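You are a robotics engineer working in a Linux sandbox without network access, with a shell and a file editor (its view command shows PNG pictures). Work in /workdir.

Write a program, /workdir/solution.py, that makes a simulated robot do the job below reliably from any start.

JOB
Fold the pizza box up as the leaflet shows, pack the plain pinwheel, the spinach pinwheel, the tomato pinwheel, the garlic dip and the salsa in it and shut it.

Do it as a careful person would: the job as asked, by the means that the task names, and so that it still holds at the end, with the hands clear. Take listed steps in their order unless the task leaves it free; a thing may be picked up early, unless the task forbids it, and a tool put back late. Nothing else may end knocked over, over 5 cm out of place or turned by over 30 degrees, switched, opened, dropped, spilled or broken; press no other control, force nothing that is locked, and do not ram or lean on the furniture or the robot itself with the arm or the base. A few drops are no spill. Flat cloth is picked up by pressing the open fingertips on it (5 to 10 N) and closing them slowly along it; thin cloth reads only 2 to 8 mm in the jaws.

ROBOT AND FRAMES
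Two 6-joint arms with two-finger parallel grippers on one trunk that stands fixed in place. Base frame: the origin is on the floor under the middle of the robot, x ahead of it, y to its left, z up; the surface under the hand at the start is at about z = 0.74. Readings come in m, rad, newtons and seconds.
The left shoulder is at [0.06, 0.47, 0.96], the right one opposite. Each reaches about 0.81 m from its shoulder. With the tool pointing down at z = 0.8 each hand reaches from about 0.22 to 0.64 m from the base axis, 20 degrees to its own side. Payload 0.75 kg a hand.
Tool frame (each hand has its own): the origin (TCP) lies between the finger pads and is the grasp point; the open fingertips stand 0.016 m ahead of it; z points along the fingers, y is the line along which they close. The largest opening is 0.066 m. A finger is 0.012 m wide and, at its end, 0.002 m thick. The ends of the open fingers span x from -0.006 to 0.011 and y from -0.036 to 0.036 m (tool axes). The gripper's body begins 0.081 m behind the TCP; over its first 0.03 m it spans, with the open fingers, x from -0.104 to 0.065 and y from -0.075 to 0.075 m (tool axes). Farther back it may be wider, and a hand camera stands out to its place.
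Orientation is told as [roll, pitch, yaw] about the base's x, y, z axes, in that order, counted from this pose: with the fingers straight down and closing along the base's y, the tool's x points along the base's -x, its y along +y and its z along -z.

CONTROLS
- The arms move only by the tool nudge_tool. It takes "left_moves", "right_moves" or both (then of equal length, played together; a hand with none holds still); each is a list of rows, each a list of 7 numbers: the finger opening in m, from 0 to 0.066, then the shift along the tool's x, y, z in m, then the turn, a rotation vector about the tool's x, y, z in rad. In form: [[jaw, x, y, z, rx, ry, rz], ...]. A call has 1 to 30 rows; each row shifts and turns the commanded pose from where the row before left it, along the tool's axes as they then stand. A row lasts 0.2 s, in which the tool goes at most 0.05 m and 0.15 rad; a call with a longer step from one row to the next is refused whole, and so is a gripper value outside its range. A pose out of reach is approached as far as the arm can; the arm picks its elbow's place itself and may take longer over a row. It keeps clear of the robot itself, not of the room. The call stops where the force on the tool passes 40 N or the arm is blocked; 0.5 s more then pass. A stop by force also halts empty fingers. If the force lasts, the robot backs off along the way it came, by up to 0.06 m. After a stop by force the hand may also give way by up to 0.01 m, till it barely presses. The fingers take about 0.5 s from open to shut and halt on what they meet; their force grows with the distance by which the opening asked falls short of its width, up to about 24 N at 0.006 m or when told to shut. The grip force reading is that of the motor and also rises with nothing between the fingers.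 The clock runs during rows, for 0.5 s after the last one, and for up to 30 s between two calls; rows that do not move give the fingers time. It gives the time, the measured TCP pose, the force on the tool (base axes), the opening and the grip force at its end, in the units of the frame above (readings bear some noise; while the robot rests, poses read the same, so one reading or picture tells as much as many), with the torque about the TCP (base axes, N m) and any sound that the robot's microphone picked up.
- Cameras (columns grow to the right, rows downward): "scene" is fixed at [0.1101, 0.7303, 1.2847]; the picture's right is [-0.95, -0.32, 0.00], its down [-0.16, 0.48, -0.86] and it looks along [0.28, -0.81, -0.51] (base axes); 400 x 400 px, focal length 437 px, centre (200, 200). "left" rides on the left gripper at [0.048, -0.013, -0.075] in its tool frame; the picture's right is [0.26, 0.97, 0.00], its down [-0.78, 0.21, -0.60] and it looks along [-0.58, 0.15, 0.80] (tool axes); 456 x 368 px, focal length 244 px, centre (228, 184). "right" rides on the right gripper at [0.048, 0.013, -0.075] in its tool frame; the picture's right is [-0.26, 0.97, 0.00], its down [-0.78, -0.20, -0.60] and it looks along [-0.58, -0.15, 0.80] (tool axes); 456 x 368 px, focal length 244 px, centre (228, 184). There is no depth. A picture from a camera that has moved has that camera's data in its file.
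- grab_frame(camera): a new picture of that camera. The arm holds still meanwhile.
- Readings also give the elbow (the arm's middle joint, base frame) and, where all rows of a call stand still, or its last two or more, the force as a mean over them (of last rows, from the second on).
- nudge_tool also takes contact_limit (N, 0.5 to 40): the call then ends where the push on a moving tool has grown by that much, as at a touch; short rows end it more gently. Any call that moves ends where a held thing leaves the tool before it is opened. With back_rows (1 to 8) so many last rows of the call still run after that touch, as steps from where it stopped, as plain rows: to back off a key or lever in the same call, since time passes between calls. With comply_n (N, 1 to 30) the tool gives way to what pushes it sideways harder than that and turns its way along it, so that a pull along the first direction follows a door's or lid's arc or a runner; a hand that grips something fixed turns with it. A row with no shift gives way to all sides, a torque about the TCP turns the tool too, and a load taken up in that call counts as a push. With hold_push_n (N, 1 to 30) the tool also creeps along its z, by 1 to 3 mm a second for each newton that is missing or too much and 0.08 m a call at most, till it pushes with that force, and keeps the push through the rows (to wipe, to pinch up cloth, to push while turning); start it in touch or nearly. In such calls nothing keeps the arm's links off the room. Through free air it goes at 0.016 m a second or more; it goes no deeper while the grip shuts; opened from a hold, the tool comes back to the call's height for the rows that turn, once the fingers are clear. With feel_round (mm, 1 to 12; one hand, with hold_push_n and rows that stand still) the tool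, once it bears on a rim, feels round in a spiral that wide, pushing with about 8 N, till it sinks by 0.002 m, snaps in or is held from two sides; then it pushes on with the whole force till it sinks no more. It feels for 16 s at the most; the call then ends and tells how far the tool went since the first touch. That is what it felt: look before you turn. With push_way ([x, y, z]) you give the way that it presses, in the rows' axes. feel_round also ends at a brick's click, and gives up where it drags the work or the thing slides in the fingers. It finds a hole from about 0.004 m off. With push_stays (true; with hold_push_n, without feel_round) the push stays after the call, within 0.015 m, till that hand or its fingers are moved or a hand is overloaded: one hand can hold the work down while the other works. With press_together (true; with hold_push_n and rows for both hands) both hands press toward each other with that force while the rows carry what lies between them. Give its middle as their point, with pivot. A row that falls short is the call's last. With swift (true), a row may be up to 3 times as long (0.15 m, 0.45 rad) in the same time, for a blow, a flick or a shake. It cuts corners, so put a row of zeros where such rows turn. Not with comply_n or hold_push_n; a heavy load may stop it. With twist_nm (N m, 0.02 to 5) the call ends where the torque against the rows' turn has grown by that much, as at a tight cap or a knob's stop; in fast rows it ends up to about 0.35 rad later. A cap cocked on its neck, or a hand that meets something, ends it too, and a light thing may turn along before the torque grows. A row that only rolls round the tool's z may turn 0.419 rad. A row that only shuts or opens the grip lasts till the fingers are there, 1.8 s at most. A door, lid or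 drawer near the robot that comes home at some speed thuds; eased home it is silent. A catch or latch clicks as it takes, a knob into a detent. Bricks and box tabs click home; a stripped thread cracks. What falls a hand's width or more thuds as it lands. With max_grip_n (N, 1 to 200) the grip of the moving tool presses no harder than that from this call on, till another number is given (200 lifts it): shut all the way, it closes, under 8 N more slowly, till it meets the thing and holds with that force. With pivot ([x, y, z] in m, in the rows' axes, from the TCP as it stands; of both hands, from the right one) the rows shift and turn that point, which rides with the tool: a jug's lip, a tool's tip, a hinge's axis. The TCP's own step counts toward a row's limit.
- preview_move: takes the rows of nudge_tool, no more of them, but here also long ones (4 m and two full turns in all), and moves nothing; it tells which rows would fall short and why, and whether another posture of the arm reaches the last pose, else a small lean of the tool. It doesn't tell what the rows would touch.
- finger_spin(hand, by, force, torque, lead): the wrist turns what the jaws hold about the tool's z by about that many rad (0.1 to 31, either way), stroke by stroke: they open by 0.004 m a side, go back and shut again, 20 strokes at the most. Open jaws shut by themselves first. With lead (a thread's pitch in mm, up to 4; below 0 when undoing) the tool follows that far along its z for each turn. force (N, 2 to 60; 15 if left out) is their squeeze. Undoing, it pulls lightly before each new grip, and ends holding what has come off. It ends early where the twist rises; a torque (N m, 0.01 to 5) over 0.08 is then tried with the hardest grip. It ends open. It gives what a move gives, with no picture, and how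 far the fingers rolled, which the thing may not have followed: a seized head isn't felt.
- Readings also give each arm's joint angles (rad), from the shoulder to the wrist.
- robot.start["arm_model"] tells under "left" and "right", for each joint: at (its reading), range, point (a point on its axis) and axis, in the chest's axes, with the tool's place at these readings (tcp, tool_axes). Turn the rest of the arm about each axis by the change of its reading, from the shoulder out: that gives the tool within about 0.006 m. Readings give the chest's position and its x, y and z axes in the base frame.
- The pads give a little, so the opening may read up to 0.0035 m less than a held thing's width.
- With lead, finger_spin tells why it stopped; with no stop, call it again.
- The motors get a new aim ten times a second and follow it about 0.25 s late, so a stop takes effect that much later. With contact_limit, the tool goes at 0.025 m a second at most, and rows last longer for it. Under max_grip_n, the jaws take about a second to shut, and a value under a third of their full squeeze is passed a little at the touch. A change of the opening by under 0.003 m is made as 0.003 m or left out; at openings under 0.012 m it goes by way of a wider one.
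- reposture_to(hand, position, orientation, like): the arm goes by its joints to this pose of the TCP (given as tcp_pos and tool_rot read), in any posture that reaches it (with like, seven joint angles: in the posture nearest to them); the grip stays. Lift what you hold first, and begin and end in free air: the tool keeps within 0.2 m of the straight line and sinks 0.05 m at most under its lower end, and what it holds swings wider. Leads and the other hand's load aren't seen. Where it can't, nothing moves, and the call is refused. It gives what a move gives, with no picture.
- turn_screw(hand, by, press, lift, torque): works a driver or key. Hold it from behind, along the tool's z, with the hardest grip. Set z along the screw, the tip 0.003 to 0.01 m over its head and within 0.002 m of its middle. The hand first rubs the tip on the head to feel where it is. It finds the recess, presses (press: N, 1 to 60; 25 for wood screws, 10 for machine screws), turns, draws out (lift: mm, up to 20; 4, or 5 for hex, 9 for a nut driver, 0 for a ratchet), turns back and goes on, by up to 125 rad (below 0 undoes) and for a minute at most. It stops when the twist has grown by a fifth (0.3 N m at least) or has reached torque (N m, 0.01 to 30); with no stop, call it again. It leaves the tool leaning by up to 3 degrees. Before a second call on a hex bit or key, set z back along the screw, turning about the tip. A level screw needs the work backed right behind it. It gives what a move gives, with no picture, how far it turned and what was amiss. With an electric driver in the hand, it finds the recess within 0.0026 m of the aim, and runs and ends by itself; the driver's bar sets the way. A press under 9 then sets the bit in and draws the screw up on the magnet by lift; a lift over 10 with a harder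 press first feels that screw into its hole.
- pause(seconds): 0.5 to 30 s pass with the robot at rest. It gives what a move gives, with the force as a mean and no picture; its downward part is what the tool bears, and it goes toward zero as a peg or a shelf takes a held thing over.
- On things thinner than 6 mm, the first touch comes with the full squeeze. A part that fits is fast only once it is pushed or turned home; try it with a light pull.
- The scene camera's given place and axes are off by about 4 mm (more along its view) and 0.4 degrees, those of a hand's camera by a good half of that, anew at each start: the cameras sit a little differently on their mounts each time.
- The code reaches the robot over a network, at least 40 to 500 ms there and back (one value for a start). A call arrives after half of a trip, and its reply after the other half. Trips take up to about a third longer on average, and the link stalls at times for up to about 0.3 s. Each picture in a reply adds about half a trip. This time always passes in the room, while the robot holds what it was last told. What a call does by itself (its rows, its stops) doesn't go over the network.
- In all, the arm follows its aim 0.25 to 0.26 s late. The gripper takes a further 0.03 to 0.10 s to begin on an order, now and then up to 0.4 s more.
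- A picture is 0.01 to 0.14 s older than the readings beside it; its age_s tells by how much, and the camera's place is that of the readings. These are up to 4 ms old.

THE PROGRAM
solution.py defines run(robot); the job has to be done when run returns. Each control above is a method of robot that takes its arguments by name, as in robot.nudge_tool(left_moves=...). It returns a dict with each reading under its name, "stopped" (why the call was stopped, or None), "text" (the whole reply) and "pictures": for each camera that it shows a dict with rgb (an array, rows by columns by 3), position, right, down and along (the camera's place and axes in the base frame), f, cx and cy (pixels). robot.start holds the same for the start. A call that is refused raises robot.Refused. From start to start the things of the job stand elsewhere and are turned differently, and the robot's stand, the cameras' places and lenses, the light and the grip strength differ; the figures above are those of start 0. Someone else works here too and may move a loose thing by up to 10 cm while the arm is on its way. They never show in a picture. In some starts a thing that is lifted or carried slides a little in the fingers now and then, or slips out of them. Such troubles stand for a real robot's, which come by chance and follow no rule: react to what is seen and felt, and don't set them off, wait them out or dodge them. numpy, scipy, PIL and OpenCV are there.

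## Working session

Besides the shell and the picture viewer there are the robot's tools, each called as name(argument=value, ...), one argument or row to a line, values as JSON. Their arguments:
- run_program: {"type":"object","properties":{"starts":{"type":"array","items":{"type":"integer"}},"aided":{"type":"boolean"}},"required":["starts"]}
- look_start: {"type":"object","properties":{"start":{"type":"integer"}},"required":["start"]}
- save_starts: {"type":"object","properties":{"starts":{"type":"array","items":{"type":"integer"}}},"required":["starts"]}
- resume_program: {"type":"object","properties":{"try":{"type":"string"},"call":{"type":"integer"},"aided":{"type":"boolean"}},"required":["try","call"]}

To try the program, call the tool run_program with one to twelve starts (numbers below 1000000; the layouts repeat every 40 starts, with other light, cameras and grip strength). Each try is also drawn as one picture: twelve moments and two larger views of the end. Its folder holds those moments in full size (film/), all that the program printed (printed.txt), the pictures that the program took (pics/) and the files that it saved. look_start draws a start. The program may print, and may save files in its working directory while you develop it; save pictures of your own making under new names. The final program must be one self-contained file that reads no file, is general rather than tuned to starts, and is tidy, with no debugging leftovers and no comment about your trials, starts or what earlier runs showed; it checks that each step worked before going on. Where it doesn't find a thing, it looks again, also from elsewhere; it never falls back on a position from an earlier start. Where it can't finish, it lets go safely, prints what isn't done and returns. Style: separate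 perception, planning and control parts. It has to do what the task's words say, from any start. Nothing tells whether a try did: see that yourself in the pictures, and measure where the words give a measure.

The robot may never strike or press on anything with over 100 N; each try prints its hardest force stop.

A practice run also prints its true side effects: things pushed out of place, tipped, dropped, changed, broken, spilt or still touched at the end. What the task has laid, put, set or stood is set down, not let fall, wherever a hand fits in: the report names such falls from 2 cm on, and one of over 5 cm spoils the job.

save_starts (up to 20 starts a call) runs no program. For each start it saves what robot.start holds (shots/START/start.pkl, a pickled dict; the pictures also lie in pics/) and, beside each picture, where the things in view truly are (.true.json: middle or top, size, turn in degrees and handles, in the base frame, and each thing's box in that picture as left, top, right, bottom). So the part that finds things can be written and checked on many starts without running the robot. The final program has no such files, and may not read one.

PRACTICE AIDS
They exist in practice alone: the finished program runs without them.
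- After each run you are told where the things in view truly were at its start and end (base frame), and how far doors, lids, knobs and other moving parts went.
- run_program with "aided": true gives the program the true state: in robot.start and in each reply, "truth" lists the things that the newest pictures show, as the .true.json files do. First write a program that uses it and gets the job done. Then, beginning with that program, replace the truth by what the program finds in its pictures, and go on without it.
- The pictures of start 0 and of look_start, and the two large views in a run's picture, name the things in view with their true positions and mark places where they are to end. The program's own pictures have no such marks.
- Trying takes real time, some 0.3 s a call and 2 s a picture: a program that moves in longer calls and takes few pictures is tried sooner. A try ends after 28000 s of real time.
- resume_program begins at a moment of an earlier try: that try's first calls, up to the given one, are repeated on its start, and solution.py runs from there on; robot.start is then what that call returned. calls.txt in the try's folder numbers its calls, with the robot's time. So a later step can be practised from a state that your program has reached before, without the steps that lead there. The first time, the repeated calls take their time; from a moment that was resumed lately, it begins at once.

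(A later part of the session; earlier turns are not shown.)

```bash
cd /workdir && ls -la . src dev && cat src/a_model.py
```

```text
.:
total 76
drwxr-xr-x 10 agent agent  4096 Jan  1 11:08 .
drwxr-xr-x 22 root  root   4096 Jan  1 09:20 ..
drwxr-xr-x  2 agent agent  4096 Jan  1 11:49 __pycache__
drwxr-xr-x  2 agent agent  4096 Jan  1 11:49 dev
drwxr-xr-x  2 agent agent  4096 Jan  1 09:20 pics
drwxr-xr-x 40 agent agent  4096 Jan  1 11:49 runs
drwxr-xr-x 22 agent agent  4096 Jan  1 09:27 shots
-rw-r--r--  1 agent agent 27316 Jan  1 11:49 solution.py
drwxr-xr-x  2 agent agent  4096 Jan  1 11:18 src
drwxr-xr-x  3 agent agent  4096 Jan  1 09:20 start0
drwxr-xr-x  2 agent agent  4096 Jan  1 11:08 tmp

dev:
total 128
drwxr-xr-x  2 agent agent 4096 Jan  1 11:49 .
drwxr-xr-x 10 agent agent 4096 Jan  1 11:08 ..
-rwxr-xr-x  1 agent agent  251 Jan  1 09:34 build.sh
-rw-r--r--  1 agent agent 6222 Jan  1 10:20 ctl.py
-rw-r--r--  1 agent agent  926 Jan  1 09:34 e1.py
-rw-r--r--  1 agent agent 1639 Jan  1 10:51 e10.py
-rw-r--r--  1 agent agent 1700 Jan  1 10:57 e11.py
-rw-r--r--  1 agent agent  853 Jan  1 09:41 e2.py
-rw-r--r--  1 agent agent 1293 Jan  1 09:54 e3.py
-rw-r--r--  1 agent agent 1496 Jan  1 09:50 e4.py
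-rw-r--r--  1 agent agent 1437 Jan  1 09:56 e5.py
-rw-r--r--  1 agent agent 1368 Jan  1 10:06 e6.py
-rw-r--r--  1 agent agent 2031 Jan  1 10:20 e7.py
-rw-r--r--  1 agent agent 1408 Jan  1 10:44 e8.py
-rw-r--r--  1 agent agent 1513 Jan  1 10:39 e9.py
-rw-r--r--  1 agent agent  464 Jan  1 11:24 f1.py
-rw-r--r--  1 agent agent 1460 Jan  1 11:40 f2.py
-rw-r--r--  1 agent agent 1316 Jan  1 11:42 f3.py
-rw-r--r--  1 agent agent  648 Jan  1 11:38 f4.py
-rw-r--r--  1 agent agent  823 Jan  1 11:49 f5.py
-rw-r--r--  1 agent agent 5737 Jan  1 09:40 flatfit.py
-rw-r--r--  1 agent agent 6013 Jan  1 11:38 harness.py
-rw-r--r--  1 agent agent 2313 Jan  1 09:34 kin.py
-rw-r--r--  1 agent agent  692 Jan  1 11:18 mk.py
-rw-r--r--  1 agent agent  549 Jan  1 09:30 mont.py
-rw-r--r--  1 agent agent  555 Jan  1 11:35 moves.py
-rw-r--r--  1 agent agent 3772 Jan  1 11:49 p.py
-rw-r--r--  1 agent agent  677 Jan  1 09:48 shots.py
-rw-r--r--  1 agent agent  644 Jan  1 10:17 two.py

src:
total 32
drwxr-xr-x  2 agent agent 4096 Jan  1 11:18 .
drwxr-xr-x 10 agent agent 4096 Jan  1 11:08 ..
-rw-r--r--  1 agent agent 8705 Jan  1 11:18 a_model.py
-rw-r--r--  1 agent agent 1376 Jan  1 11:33 c_plan.py
-rw-r--r--  1 agent agent 6617 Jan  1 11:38 d_arm.py
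"""Fold a pizza box from its flat blank, pack five things in it and shut it.

Parts of this file: models (arm, gripper, box), perception, control, planning, and the job.
Poses are 4 x 4 matrices in metres; a hand's pose is that of the point midway between its
fingertips. Places on the box are given in millimetres and angles in degrees.
"""
import itertools
from collections import namedtuple

import cv2
import numpy as np
from scipy.ndimage import gaussian_filter, map_coordinates
from scipy.spatial.transform import Rotation

# ======================================================================================
# MODELS
# ======================================================================================

MM = 0.001
TABLE = 0.74
X, Y, Z = np.eye(3)


def pose(rotation=np.eye(3), position=(0, 0, 0)):
    T = np.eye(4)
    T[:3, :3], T[:3, 3] = rotation, position
    return T


def shift(x=0.0, y=0.0, z=0.0):
    """A translation given in millimetres."""
    return pose(position=np.array([x, y, z]) * MM)


def spin(vector):
    """The rotation matrix of a rotation vector."""
    angle = np.linalg.norm(vector)
    if angle < 1e-12:
        return np.eye(3)
    x, y, z = np.asarray(vector) / angle
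    K = np.array([[0, -z, y], [z, 0, -x], [-y, x, 0]])
    return np.eye(3) + np.sin(angle) * K + (1 - np.cos(angle)) * K @ K


def turn(axis, degrees):
    return pose(spin(axis * np.radians(degrees)))


def rotation_vector(R):
    return Rotation.from_matrix(R[:3, :3]).as_rotvec()


def inverse(T):
    return pose(T[:3, :3].T, -T[:3, :3].T @ T[:3, 3])


def apply(T, points):
    return np.asarray(points) @ T[:3, :3].T + T[:3, 3]


def blend(A, B, k):
    return pose(A[:3, :3] @ spin(k * rotation_vector(A[:3, :3].T @ B[:3, :3])),
                A[:3, 3] + k * (B[:3, 3] - A[:3, 3]))


def steps(first, last, most):
    """Values from just after `first` to `last`, at most `most` apart."""
    return np.linspace(first, last, max(1, int(np.ceil(abs(last - first) / most))) + 1)[1:]


# ---- the arms ------------------------------------------------------------------------

SIGN = {"left": -1, "right": 1}
SHOULDER = {"left": np.array([0.06, 0.47, 0.96]), "right": np.array([0.06, -0.47, 0.96])}
UPPER_ARM, FOREARM, HAND = np.array([0.05955, 0.0, 0.3]), 0.3, 0.2157
JOINT_RANGE = np.array([[-3.05, -1.815, 0.035, -3.05, -1.83, -3.05], [3.05, 1.222, 3.107, 3.05, 2.2, 3.05]])
WRIST_TO_TOOL = np.array([[0, 0, 1], [0, 1, 0], [-1, 0, 0.0]])
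DOWN = pose(np.diag([-1.0, 1.0, -1.0]))
TIP_TO_TCP = shift(z=-16)
OPEN = 66.0


def arm_chain(hand, q):
    """The hand's pose, the joints' axes and a point on each axis."""
    s, shoulder = SIGN[hand], SHOULDER[hand]
    waist = spin(Z * s * q[0])
    elbow = shoulder + waist @ spin(Y * q[1]) @ UPPER_ARM
    fore = waist @ spin(Y * (q[1] + q[2] - np.pi / 2))
    wrist = elbow + fore[:, 0] * FOREARM
    rolled = fore @ spin(X * s * q[3])
    last = rolled @ spin(Y * q[4]) @ spin(X * s * q[5])
    axes = np.array([s * Z, waist[:, 1], waist[:, 1], s * fore[:, 0], rolled[:, 1], s * last[:, 0]])
    points = np.array([shoulder, shoulder, elbow, elbow, wrist, wrist])
    return pose(last @ WRIST_TO_TOOL, wrist + last[:, 0] * HAND), axes, points


def arm_joints(hand, T, like=None):
    """The joint angles for a hand pose, elbow up; None if it is too far.
    With `like`, the wrist takes the posture nearest to those angles."""
    s = SIGN[hand]
    w = T[:3, 3] - T[:3, 2] * HAND - SHOULDER[hand]
    upper, far = np.linalg.norm(UPPER_ARM), np.linalg.norm(w)
    if not 0.02 < far < upper + FOREARM - 1e-4:
        return None
    yaw, bend = np.arctan2(w[1], w[0]), np.arctan2(UPPER_ARM[0], UPPER_ARM[2])
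    lift = np.arccos((upper ** 2 + far ** 2 - FOREARM ** 2) / (2 * upper * far))
    q1 = np.pi / 2 - np.arcsin(w[2] / far) - lift - bend
    q2 = np.pi + bend - np.arccos((upper ** 2 + FOREARM ** 2 - far ** 2) / (2 * upper * FOREARM))
    M = (spin(Z * yaw) @ spin(Y * (q1 + q2 - np.pi / 2))).T @ T[:3, :3] @ WRIST_TO_TOOL.T
    q = np.array([s * yaw, q1, q2, s * np.arctan2(M[1, 0], -M[2, 0]),
                  np.arccos(np.clip(M[0, 0], -1, 1)), s * np.arctan2(M[0, 1], M[0, 2])])
    if like is None:
        return q
    both = [like + (p - like + np.pi) % (2 * np.pi) - np.pi for p in (q, other_wrist(q))]
    return min(both, key=lambda p: np.abs(p - like).sum())


def other_wrist(q):
    """The same hand pose with the forearm rolled half a turn."""
    return (q * [1, 1, 1, 1, -1, 1] + [0, 0, 0, np.pi, 0, np.pi] + np.pi) % (2 * np.pi) - np.pi


def joint_margin(q):
    return min((q - JOINT_RANGE[0]).min(), (JOINT_RANGE[1] - q).min())


def gravity_torques(hand, q):
    T, axes, points = arm_chain(hand, q)
    torque = np.zeros(6)
    for mass, centre, joints in ((0.8, (points[1] + points[2]) / 2, 2), (0.6, (points[2] + points[4]) / 2, 4),
                                 (0.8, points[4] + T[:3, 2] * 0.08, 6)):
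        lever = centre - points[:joints]
        torque[:joints] += 9.81 * mass * (axes[:joints, 1] * lever[:, 0] - axes[:joints, 0] * lever[:, 1])
    return torque


# ---- the box -------------------------------------------------------------------------
# The blank's own frame lies in the middle of the floor, halfway through the card:
# u points to the far side, v to the front wall.

CARD = 2.6
SIDES = {"far": 1, "near": -1}


class Panel:
    """A stiff piece of the blank. Its frame sits on its crease: x runs out over the panel,
    y along the crease, and z out of the face that ends up inside the box."""

    def __init__(self, parent, crease, heading, outline):
        self.parent = parent
        self.flat = shift(*crease) @ turn(Z, heading)
        self.outline = apply(inverse(self.flat), np.c_[outline, np.zeros(len(outline))] * MM)
        x, y = self.outline[:, 0], self.outline[:, 1]
        if (x * np.roll(y, -1) - y * np.roll(x, -1)).sum() < 0:
            self.outline = self.outline[::-1]


def _panels():
    def both(half):
        return half + [(-u, v) for u, v in half[::-1]]

    panels = {
        "floor": Panel(None, (0, 0), 0, both([(96.5, -101.6), (96.5, 101.6)])),
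        "front wall": Panel("floor", (0, 101.6), 90, both([(98, 101.6), (98, 150.5)])),
        "wall top": Panel("front wall", (0, 150.5), 90, both([(96, 150.5), (96, 157.4)])),
        "inner wall": Panel("wall top", (0, 157.4), 90, both(
            [(94.5, 157.4), (92, 203), (71, 203), (68, 206), (37, 206), (34, 203)])),
        "back wall": Panel("floor", (0, -101.6), -90, both([(96.5, -101.6), (96.5, -150.8)])),
        "lid": Panel("back wall", (0, -150.8), -90, both([(92.2, -150.8), (92.2, -343.5)])),
        "flap": Panel("lid", (0, -343.5), -90, both([(86, -343.5), (75, -383.5)])),
    }
    for side, s in SIDES.items():
        def sided(points):
            return [(s * u, v) for u, v in points]

        panels[side + " side"] = Panel("floor", (s * 96.5, 0), 90 - 90 * s, sided(
            [(96.5, -98.2), (145.5, -98.2), (145.5, 98.2), (96.5, 98.2)]))
        panels[side + " front ear"] = Panel(side + " side", (s * 122, 98.2), 90, sided(
            [(100.5, 98.2), (143.5, 98.2), (143.5, 138), (134, 156.5), (100.5, 156.5)]))
        panels[side + " back ear"] = Panel(side + " side", (s * 122, -98.2), -90, sided(
            [(100.5, -98.2), (143.5, -98.2), (143.5, -136), (134, -153.5), (100.5, -153.5)]))
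        panels[side + " wing"] = Panel("lid", (s * 92.2, -250), 90 - 90 * s, sided(
            [(92.2, -157), (103, -162), (113, -172), (122, -185), (130.5, -201), (130.5, -322), (92.2, -337)]))
    return panels


PANELS = _panels()
CREASES = list(PANELS)[1:]


def lineage(name):
    """A panel and the panels that carry it."""
    return [name] + lineage(PANELS[name].parent) if name else []


class Box:
    """The place of the box's floor and the angles of its creases."""

    def __init__(self, floor, angles):
        self.floor, self.angles = floor, dict(angles)

    def bent(self, angles):
        return Box(self.floor, {**self.angles, **angles})

    def placed(self, floor):
        return Box(floor, self.angles)

    def frames(self):
        frames = {"floor": self.floor}
        for name in CREASES:
            panel = PANELS[name]
            frames[name] = (frames[panel.parent] @ inverse(PANELS[panel.parent].flat) @ panel.flat
                            @ turn(Y, -self.angles[name]))
        return frames

    def frame(self, name):
        return self.frames()[name]

    def crease(self, name):
        """The frame that a panel would have if it lay flat with the one that carries it."""
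        return self.bent({name: 0}).frame(name)


def on_table(x, y, yaw):
    return pose(spin(Z * yaw), (x, y, TABLE + CARD * MM / 2))
```

```bash
cd /workdir && cat src/c_plan.py src/d_arm.py dev/harness.py dev/mk.py
```

```text
# ======================================================================================
# PLANNING
# ======================================================================================

FREE = np.zeros((2, 3))
Step = namedtuple("Step", "pose jaw push", defaults=(None, FREE))


def pushing(force, at=0.0):
    """A force that the hand exerts, `at` millimetres from its middle along its closing line."""
    return np.array([force, np.multiply(force, at)])


def down(newtons, at=0.0):
    return pushing(-Z * newtons, at)


class Trouble(Exception):
    """A step that cannot be done or did not work."""


def at_crease(crease, out, along, up, rise, flip, skew=0.0, offset=0.0):
    """A hand pose in a crease's frame. The hand's back points `rise` degrees up from the flat
    panel, leans by `skew` along the crease, and its jaws close across the crease. The point
    (out, along, up) lies `offset` from the hand's middle toward the inner finger."""
    grasp = pose(np.array([[0, 0, -1], [-flip, 0, 0], [0, flip, 0.0]]))
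    return crease @ shift(out, along, up) @ turn(Y, -rise) @ shift(z=-offset) @ turn(Z, skew) @ grasp


def on_panel(crease, angle, out, along, flip, skew=0.0, ahead=0.0):
    """The hand with its fingertips on either face of a panel that is folded by `angle`."""
    return at_crease(crease @ turn(Y, -angle), out, along, 0, ahead, flip, skew)


# ======================================================================================
# CONTROL
# ======================================================================================

STIFFNESS = np.array([43, 265, 227, 10.4, 37, 10.4])     # of the joints' servos, N m per rad
ROW_SHIFT, ROW_TURN, ROWS = 0.049, 0.148, 30


def servo_lag(hand, q):
    """How far the joints come to rest off their command: by their load, and either way by friction."""
    load = gravity_torques(hand, q)
    sag = np.array([-0.6, 0, 0, 1, 1.3, -1.3]) + load * [0, 3.2, 3, 16, 12, 0]
    friction = np.array([6, 3, 8.5, 3, 3, 6]) + np.abs(load) * [0, 1.6, 0, 0, 0, 0]
    return sag * 1e-3, friction * 1e-3


class Arm:
    """Moves one hand along true poses, making up for the servos' lag and the readings' errors."""

    def __init__(self, robot, hand, scene):
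        self.robot, self.hand, self.scene = robot, hand, scene
        self._read(robot.start)
        self._start_afresh()
        self.jaw = min(OPEN, self.width)

    def _read(self, reply):
        self.reply = reply
        rough = np.delete(reply[self.hand + "_joint angles"], 2)
        tcp = pose(Rotation.from_euler("xyz", reply[self.hand + "_tool_rot"]).as_matrix(),
                   reply[self.hand + "_tcp_pos"]) @ DOWN
        fine = arm_joints(self.hand, tcp @ inverse(TIP_TO_TCP), rough)
        self.q = fine if fine is not None and np.abs(fine - rough).max() < 0.004 else rough
        self.width = reply[self.hand + "_width"] / MM
        self.squeeze = reply[self.hand + "_gripper_force"]

    def _start_afresh(self):
        self.aim_q, self.heading, self.push = self.q, np.zeros(6), FREE
        self.trim = np.zeros(6)
        self.command = arm_chain(self.hand, self.q)[0] @ TIP_TO_TCP

    @property
    def pose(self):
        return self.scene.hand_pose(self.hand, self.q)

    @property
    def aim(self):
        return self.scene.hand_pose(self.hand, self.aim_q)

    def _rows_to(self, q, jaw, push):
        self.heading = np.clip(self.heading + (q - self.aim_q) / 0.001, -1, 1)
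        self.aim_q, self.jaw, self.push = q, jaw, push
        T, axes, points = arm_chain(self.hand, q)
        sag, friction = servo_lag(self.hand, q)
        torques = np.cross(axes, T[:3, 3] - points) @ push[0] + axes @ np.cross(T[:3, 1], push[1]) * MM
        lead = torques / STIFFNESS + friction * self.heading - sag + self.trim
        target = arm_chain(self.hand, q + lead)[0] @ TIP_TO_TCP
        whole = inverse(self.command) @ target
        count = np.ceil(max(np.linalg.norm(whole[:3, 3]) / ROW_SHIFT,
                            np.linalg.norm(rotation_vector(whole)) / ROW_TURN, 1e-9))
        rows = []
        for left in range(int(count), 0, -1):
            step = blend(np.eye(4), inverse(self.command) @ target, 1 / left)
            rows.append([float(v) for v in (np.clip(jaw, 0, OPEN) * MM, *step[:3, 3], *rotation_vector(step))])
            self.command = self.command @ step
        self.command = target
        return rows

    def _play(self, rows, **options):
        """True if all rows ran."""
        for first in range(0, len(rows), ROWS):
            self._read(self.robot.nudge_tool(**{self.hand + "_moves": rows[first:first + ROWS]}, **options))
            if self.reply["stopped"] or any("out of reach" in key for key in self.reply):
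                self._start_afresh()
                return False
        return True

    def follow(self, way, pace=1.0, **options):
        """Goes straight from each step's pose to the next; `pace` 1 is 0.1 m or 25 degrees a second."""
        rows = []
        for step in way:
            start, jaw, push = self.aim, self.jaw, self.push
            whole = inverse(start) @ step.pose
            length = max(np.linalg.norm(whole[:3, 3]) / 0.02, np.linalg.norm(rotation_vector(whole)) / 0.087)
            for k in steps(0, 1, pace / max(length, 1e-6)):
                q = self.scene.joints_for(self.hand, blend(start, step.pose, k), self.aim_q)
                if q is None:
                    self.aim_q = self.q
                    raise Trouble(f"the {self.hand} hand cannot reach")
                rows += self._rows_to(q, jaw if step.jaw is None else jaw + k * (step.jaw - jaw),
                                      push + k * (step.push - push))
        return self._play(rows, **options)

    def move(self, target=None, jaw=None, push=FREE, **options):
        return self.follow([Step(self.aim if target is None else target, jaw, push)], **options)

    def swing(self, postures, jaw=None):
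        """Goes through free air by the joints, from each posture to the next."""
        rows, jaw = [], self.jaw if jaw is None else jaw
        self.trim = np.zeros(6)
        for posture in postures:
            start = self.aim_q
            travel = np.abs(posture - start) @ [0.5, 0.5, 0.4, 0.2, 0.2, 0]
            for k in steps(0, 1, min(0.045 / max(travel, 1e-6), 0.11 / max(np.abs(posture - start).max(), 1e-6))):
                rows += self._rows_to(start + k * (posture - start), jaw, FREE)
        return self._play(rows)

    def anchor(self):
        """In free air, gives the robot an absolute command, from which the rows can then be counted."""
        self._start_afresh()
        self.command = arm_chain(self.hand, self.q - servo_lag(self.hand, self.q)[0])[0] @ TIP_TO_TCP
        self._read(self.robot.reposture_to(
            hand=self.hand, position=self.command[:3, 3].tolist(),
            orientation=Rotation.from_matrix((self.command @ DOWN)[:3, :3]).as_euler("xyz").tolist()))

    def settle(self, within=1.0):
        """In free air, coaxes the joints to their aims till the hand is that many millimetres off at most."""
        for _ in range(4):
            off = inverse(self.aim) @ self.pose
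            if np.linalg.norm(off[:3, 3]) < within * MM and np.linalg.norm(rotation_vector(off)) < within * 0.008:
                return
            short = self.aim_q - self.q
            behind = np.abs(short) > 0.0008
            self.trim += np.where(behind & (short * self.heading > 0.5 * np.abs(short)), 0.8 * short, 0)
            self.heading = np.where(behind, np.sign(short), self.heading)
            self._play(self._rows_to(self.aim_q, self.jaw, FREE))

    def grip(self, force=200, jaw=0.0):
        return self.move(jaw=jaw, push=self.push, max_grip_n=force)

    def wait(self, seconds):
        self._read(self.robot.pause(seconds=seconds))

    def look(self):
        self.scene.observe(self.hand, self.q, self.width,
                           self.robot.grab_frame(camera=self.hand)["pictures"][self.hand])


# ---- dev harness
import pickle,base64
np.set_printoptions(precision=1,suppress=True,linewidth=170)
LOG=[]
CAL={9:(np.radians([0.15,-0.93,0.07,0.94,-1.25,2.34]),np.array([-6.99,-4.9,-7.2])*1e-3,np.radians(-.3)),
     3:(np.radians([1.56,-0.14,0.24,-3.14,-2.87,-2.28]),np.array([-5.97,-2.81,-0.78])*1e-3,np.radians(-.47))}
def tname(n): return 'pizza box '+n.replace('far ','left ').replace('near ','right ').replace('wing','lid wing').replace('flap','lid flap')
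SHORT={n:''.join(w[0] for w in n.split()).upper() for n in CREASES}; SHORT.update({'far wing':'FWi','near wing':'NWi','flap':'FL'})
class Spy:
    def __init__(s,robot,n=0):
        s.robot,s.start,s.Refused,s.n=robot,robot.start,robot.Refused,n; s.truth={}; s.seen=[]; s.note(robot.start)
    def note(s,r):
        if r.get('truth') is not None:
            s.seen=[t['name'] for t in r['truth']]
            for t in r['truth']: s.truth[t['name']]=t
        s.t=r.get('t',getattr(s,'t',0))
        for k in r:
            if 'reach' in k or 'sound' in k or 'hear' in k or 'short' in k: print('   !!',s.n,k[:40],str(r[k])[:80])
        if r.get('stopped'): print('   STOP',s.n,r['stopped'][:120])
    def __getattr__(s,k):
        def f(**kw):
            r=getattr(s.robot,k)(**kw); s.n+=1; s.note(r); return r
        return f
def true_box(spy,old):
    ang={n:spy.truth[tname(n)]['now'] if tname(n) in spy.seen else old.angles[n] for n in CREASES}
    B=Box(np.eye(4),ang); P=[];Q=[]
    if 'pizza box' in spy.seen: P.append([0,0,0]);Q.append(spy.truth['pizza box']['centre'])
    F=B.frames()
    for n in CREASES:
        if tname(n) in spy.seen and all(tname(m) in spy.seen for m in lineage(n)[1:-1]) and 'ear' not in n and 'wing' not in n:
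            P.append(F[n][:3,3]);Q.append(spy.truth[tname(n)]['pivot'])
    if not P: return Box(old.floor,ang)
    P,Q=np.array(P,float),np.array(Q); T=old.floor.copy(); b=spy.truth['pizza box']
    flat='pizza box' in spy.seen and b['tilt']==0 and b['centre'][2]<.7425
    if 'pizza box' in spy.seen:
        y=np.radians(b['yaw']+180)
        if flat or abs(np.angle(np.exp(1j*(y-np.arctan2(T[1,0],T[0,0])))))>.05: T[:3,:3]=spin(Z*y)
    R=Rotation.align_vectors(np.r_[Q-Q.mean(0),T[:3,:3].T*.02],np.r_[P-P.mean(0),np.eye(3)*.02])[0].as_matrix()
    if flat: R=spin(Z*np.arctan2(R[1,0],R[0,0]))
    T=pose(R,Q.mean(0)-R@P.mean(0))
    if flat: T[2,3]=TABLE+CARD*MM/2
    return Box(T,ang)
def describe(B):
    e=Rotation.from_matrix(B.floor[:3,:3]).as_euler('xyz',degrees=True); p=B.floor[:3,3]*1e3
    return '[%.0f %.0f %.1fd'%(p[0],p[1],e[2])+(' z%.0f r%.0f p%.0f'%(p[2]-741.3,e[0],e[1]) if abs(e[:2]).max()>.5 or p[2]>743 else '')+'] '+' '.join('%s=%.0f'%(SHORT[n],a) for n,a in B.angles.items() if abs(a)>=1)
class TruthScene:
    def __init__(s,spy,start):
        s.off={h:np.zeros(6) for h in SIGN}; s.base={h:np.array([-7,-4,-4])*MM for h in SIGN}
        o,b,z=CAL[start]; c=np.array([.35,-.2,0]); P0=np.array([.06,-.47,0])
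        s.off['right']=o+[z,0,0,0,0,0]; s.base['right']=spin(Z*z)@(P0+b-c)+c-P0
        s.box=Box(on_table(.35,-.15,0),{n:0 for n in CREASES}); s.box=true_box(spy,s.box)
    def hand_pose(s,h,q): return pose(position=s.base[h])@arm_chain(h,q+s.off[h])[0]
    def joints_for(s,h,T,like=None):
        q=arm_joints(h,pose(position=-s.base[h])@T,None if like is None else like+s.off[h])
        return None if q is None else q-s.off[h]
    def observe(s,h,q,w,pic):
        s.box=true_box(SPY,s.box)
        LOG.append(dict(kind='shot',tag=describe(s.box),cam=h,q=q,width=w,pic=pic,floor=s.box.floor,angles=s.box.angles,truth={n:SPY.truth[n] for n in SPY.seen},n=SPY.n))
def tips(A,B):
    T=inverse(B.floor)@A.pose
    return ' '.join('(%.0f %.0f %.1f)'%tuple(apply(T,[0,sg*A.width/2*MM,0])*1e3+[0,0,1.3]) for sg in((-1,1) if A.width>4 else (0,)))
def rep(tag,A):
    B=true_box(SPY,A.scene.box)
    print(SPY.n,tag,'w%.1f g%.0f'%(A.width,A.squeeze),tips(A,B),'f %.0f %.0f %.0f'%tuple(A.reply[A.hand+'_force']),describe(B)); return B
def snap(cam='scene',tag=''):
    LOG.append(dict(kind='shot',tag=tag,cam=cam,pic=SPY.grab_frame(camera=cam)['pictures'][cam]))
def checkpoint(name,scene,arms):
    arms[0].wait(.5)
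    st=dict(n=SPY.n,scene=scene.__dict__,truth=SPY.truth,arms=[{k:v for k,v in a.__dict__.items() if k not in('robot','scene','reply')} for a in arms])
    pickle.dump(plain(st),open(f'cp_{name}.pkl','wb')); print('checkpoint',name,SPY.n)
def plain(o):
    if isinstance(o,Box): return ('Box',o.floor,o.angles)
    if isinstance(o,dict): return {k:plain(v) for k,v in o.items()}
    return o
def unplain(o):
    if isinstance(o,tuple) and o[:1]==('Box',): return Box(*o[1:])
    if isinstance(o,dict): return {k:unplain(v) for k,v in o.items()}
    return o
def begin(robot,make):
    global SPY
    st=unplain(pickle.loads(base64.b64decode(RESUME))) if RESUME else None
    SPY=Spy(robot,st['n'] if st else 0)
    if st: SPY.truth={**st['truth'],**SPY.truth}
    scene=make(SPY); arms=[Arm(SPY,h,scene) for h in('right','left')]
    if st:
        scene.__dict__.update(st['scene'])
        for a,d in zip(arms,st['arms']): a.__dict__.update(d)
    else:
        for a in arms: a.anchor()
    return scene,*arms
def savelog(): pickle.dump(LOG,open('log.pkl','wb'))
def goto(A,T,jaw=None,clear=.86):
    """dev transit: up, over, down"""
    def high(T): return pose(T[:3,:3],np.r_[T[:2,3],max(T[2,3],clear)])
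    q=A.scene.joints_for(A.hand,T); assert q is not None,'unreachable'
    if abs(q[3])>2: q=other_wrist(q+A.scene.off[A.hand])-A.scene.off[A.hand]
    way=[A.scene.joints_for(A.hand,high(A.aim),A.aim_q),A.scene.joints_for(A.hand,high(T),q),q]
    if joint_margin(q)<.03: print('LIMIT',np.degrees(q))
    return A.swing([w for w in way if w is not None],jaw)

_play=Arm._play
def play(s,rows,**o):
    ok=_play(s,rows,**o); LOG.append(dict(kind='move',hand=s.hand,n=SPY.n,q=s.q,aim=s.aim_q,heading=s.heading,trim=s.trim.copy(),push=s.push,rows=len(rows),err=(s.pose-s.aim)[:3,3]*1e3,f=s.reply[s.hand+'_force'])); return ok
Arm._play=play
import sys,glob,base64,pickle,py_compile
# mk.py exp.py [run checkpoint]
src=''.join(open(f).read() for f in sorted(glob.glob('/workdir/src/*.py')))
res=''
if len(sys.argv)>2:
    d=glob.glob(f'/workdir/runs/{int(sys.argv[2].split("_")[0]):03d}_start{sys.argv[2].split("_")[1] if "_" in sys.argv[2] else "*"}')[0]
    b=open(f'{d}/cp_{sys.argv[3]}.pkl','rb').read(); res=base64.b64encode(b).decode(); print('resume',d.split('/')[-1],pickle.loads(b)['n'])
open('/workdir/solution.py','w').write(src+open('/workdir/dev/harness.py').read()+f'RESUME="{res}"\n'+''.join(open('/workdir/dev/'+f+'.py').read() for f in sys.argv[1].split('+')))
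py_compile.compile('/workdir/solution.py',doraise=True)
```

```bash
cd /workdir && cat dev/p.py dev/f5.py dev/shots.py dev/moves.py; ls runs start0 start0/pics shots/9 shots/9/pics
```

```text
def lift_edge(S,A,name,flip,along,L,want,grip,top=42):
    def P(up,lean,w): return at_crease(C,inner,along,up+1.3,90+lean,flip,offset=w/2)
    D=lambda n: down(n,flip*10); l0=-1.8; inner=max(-12,L-62.3)
    for k in range(4):
        C=S.box.crease(name); goto(A,P(50,l0,66),66); A.look(); C=S.box.crease(name); a0=S.box.angles[name]
        if a0>want: return
        A.move(P(8+L*np.sin(np.radians(a0)),l0,66)); A.settle(1.2 if a0<5 else 3)
        A.follow([Step(P(4,l0,66)),Step(P(0,l0,66)),Step(P(0,l0,66),None,D(11)),Step(P(0,l0,66),None,D(22))])
        w=L*np.cos(np.radians(a0))-inner
        if a0>5: l1=1; A.move(P(0,1,w+3),w+3,D(22))
        else: l1=l0
        A.move(P(0,l1,w),0,D(22),max_grip_n=grip); w=min(w,A.width)
        A.follow([Step(P(0,a,w),None,D(22-a/3.5)) for a in [*steps(l1,12,2),*steps(12,top,3.5)]]); rep('lean',A)
        A.follow([Step(P(1,top*.6,66),66),Step(P(30,top*.4,66))])
def slide(A,S,T,target):
    way=[Step(blend(S.box.floor,target,k)@inverse(S.box.floor)@T) for k in steps(0,1,.1)]
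    A.follow(way,pace=.7); S.box=S.box.placed(target)
def start_side(S,A,side,flip,std,top=55,b=20):
    name=side+' back ear'; s=SIDES[side]; sk=b*s
    def P(side_angle,a,out=38,B=None): return on_panel((B or S.box).bent({side+' side':side_angle}).crease(name),a,out,4*s,flip,sk)
    C=S.box.crease(name); w=30
    def U(out,up): return at_crease(C,out,4*s,up,50,flip,sk,offset=-w/2)
    goto(A,U(95,50),w); A.look(); C=S.box.crease(name)
    A.follow([Step(U(66,8)),Step(U(42,4))]); rep('under',A)
    A.move(P(0,47),12); A.grip(); rep('pinch',A)
    if std is not None: slide(A,S,P(0,47),std); rep('slid',A)
    A.follow([Step(P(b,47)) for b in steps(0,top,4)]); rep('rot',A)
    A.follow([Step(P(b,47)) for b in steps(top,.57*(top-11),5)])
    A.move(jaw=25); A.move(A.aim@shift(z=-40)); rep('open',A)
def fold_side(S,A,name,flip,along,L=49,top=147,hold=10,lift=10):
    C=S.box.crease(name); r=L-22
    def P(up,lean,w,inner=-10): return at_crease(C,inner,along,up+1.3,90+lean,flip,offset=w/2)
    goto(A,P(70,0,66),66); A.look(); C=S.box.crease(name)
    A.follow([Step(P(12,0,66)),Step(P(0,0,66)),Step(P(0,0,66),None,down(10,flip*20)),Step(P(0,0,66),None,down(20,flip*20))])
    A.follow([Step(P(0,0,x),x,down(20,flip*x/3)) for x in steps(66,16,5)],max_grip_n=200); rep('fold',A)
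    A.follow([Step(P(1,0,16)),Step(on_panel(C,90,r,along,flip),8)]); A.grip(); rep('pinch',A)
    Q=lambda a: shift(z=lift*min(1,(a-90)/20))@on_panel(C,a,r,along,flip)
    for a0,a1 in ((90,115),(115,130),(130,top)):
        A.follow([Step(Q(a)) for a in steps(a0,a1,4)]); rep('over',A)
    A.wait(hold)
    A.follow([Step(Q(a)) for a in steps(top,90,5)])
    A.move(jaw=30); A.move(A.aim@shift(z=-50)); rep('open',A)
def fold_ear(S,A,name,flip,top=140,hold=3):
    s=SIDES[name.split()[0]]; up=s*(1 if 'back' in name else -1)   # crease y that points up
    def P(a,h=10,out=38): return on_panel(C,a,out,up*h,flip,90*up)
    C=S.box.crease(name); a0=S.box.angles[name]
    goto(A,P(a0,70),40); A.look(); C=S.box.crease(name); a0=S.box.angles[name]
    A.move(P(a0,35)); A.move(P(a0)); A.grip(); rep('pinch',A)
    A.follow([Step(P(a)) for a in steps(a0,top,6)],pace=1.5); A.wait(hold); rep('over',A)
    A.follow([Step(P(a)) for a in steps(top,80,6)],pace=1.5)
    A.move(jaw=25); A.move(P(80,70)); rep('open',A)
def leaning(hand,p,lean,roll=0):
    d=p-SHOULDER[hand]
    return pose(position=p)@turn(Z,np.degrees(np.arctan2(d[1],d[0])))@turn(Y,-lean)@turn(Z,roll)@DOWN
def hold(S,L,u,v,lean,N=22):
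    T=leaning(L.hand,apply(S.box.floor,np.array([u,v,1.3])*MM),lean); goto(L,shift(z=60)@T,66)
    L.move(shift(z=15)@T); L.move(shift(z=-15)@T,pace=.3)
    T=L.aim; T[2,3]=L.pose[2,3]
    L.move(T,None,down(N*.7)); L.move(T,None,down(N)); rep('hold',L)
def run(robot):
    S,A,L=begin(robot,lambda spy:TruthScene(spy,9))
    try:
        goto(L,pose(position=(.3,.45,1.0))@DOWN)
        goto(A,S.box.floor@shift(0,-100,200)@DOWN); A.look()
        lift_edge(S,A,'far back ear',1,0,55.3,14,5)
        start_side(S,A,'far',1,on_table(.39,-.21,0),45,5)
        lift_edge(S,A,'far side',1,-50,49,29,8)
        fold_side(S,A,'far side',1,-50,top=150)
        checkpoint('a',S,[A,L])
        lift_edge(S,A,'near back ear',1,0,55.3,14,5)
        start_side(S,A,'near',1,on_table(.39,-.21,0),42,5)
        lift_edge(S,A,'near side',-1,30,49,29,8)
        fold_side(S,A,'near side',-1,30,top=150)
        checkpoint('b',S,[A,L])
        fold_ear(S,A,'far front ear',-1)
        fold_ear(S,A,'near front ear',-1); A.look(); snap()
        checkpoint('c',S,[A,L])
    finally: savelog()
import sys,pickle
from PIL import Image, ImageDraw
# shots.py run cols scale [indices or tags]  -> tmp/m.png
run,cols,sc=sys.argv[1],int(sys.argv[2]),float(sys.argv[3])
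S=[l for l in pickle.load(open(f'runs/{run}/log.pkl','rb')) if l['kind']=='shot']
ix=[int(a) for a in sys.argv[4:]] or range(len(S))
w,h=int(456*sc),int(368*sc)
W=Image.new('RGB',(w*cols,h*((len(ix)+cols-1)//cols)))
for k,i in enumerate(ix):
    im=Image.fromarray(S[i]['pic']['rgb'])
    if S[i]['cam']=='scene': im=im.crop((0,77,400,400))
    im=im.resize((w,h),Image.LANCZOS); ImageDraw.Draw(im).text((2,2),f"{i} {S[i]['tag']}",fill=(0,255,0))
    W.paste(im,((k%cols)*w,(k//cols)*h))
W.save('tmp/m.png')
import sys,pickle,glob,numpy as np
np.set_printoptions(precision=1,suppress=True,linewidth=170,floatmode='fixed')
L=pickle.load(open(glob.glob(f'/workdir/runs/{int(sys.argv[1]):03d}_*')[0]+'/log.pkl','rb'))
a,b=(int(sys.argv[2]),int(sys.argv[3])) if len(sys.argv)>2 else (0,1e9)
for l in L:
    if l['kind']=='move' and a<=l['n']<=b: print(l['n'],l['hand'][0],l['rows'],' '.join('%.0f'%x for x in l['err']),'|',' '.join('%.0f%s'%(x,'-0+'[int(round(h))+1]) for x,h in zip((l['q']-l['aim'])*1e3,l['heading'])),'|',' '.join('%.0f'%x for x in l['trim']*1e3))
runs:
002_start1
003_start0
004_start0
005_start0
005_start3
005_start9
006_start3
006_start9
007_start9
008_start9
009_start9
010_start9
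011_start9
012_start9
013_start9
014_start9
015_start9
016_start9
017_start9
018_start9
019_start9
020_start9
021_start9
022_start9
023_start9
024_start9
025_start9
026_start9
027_start9
028_start9
029_start9
030_start9
031_start9
032_start9
033_start9
034_start9
035_start9
036_start9

shots/9:
pics
start.pkl

shots/9/pics:
000_left.json
000_left.png
000_left.true.json
000_right.json
000_right.png
000_right.true.json
000_scene.json
000_scene.png
000_scene.true.json

start0:
pics

start0/pics:
000_left.json
000_left.png
000_right.json
000_right.png
000_scene.json
000_scene.png
```

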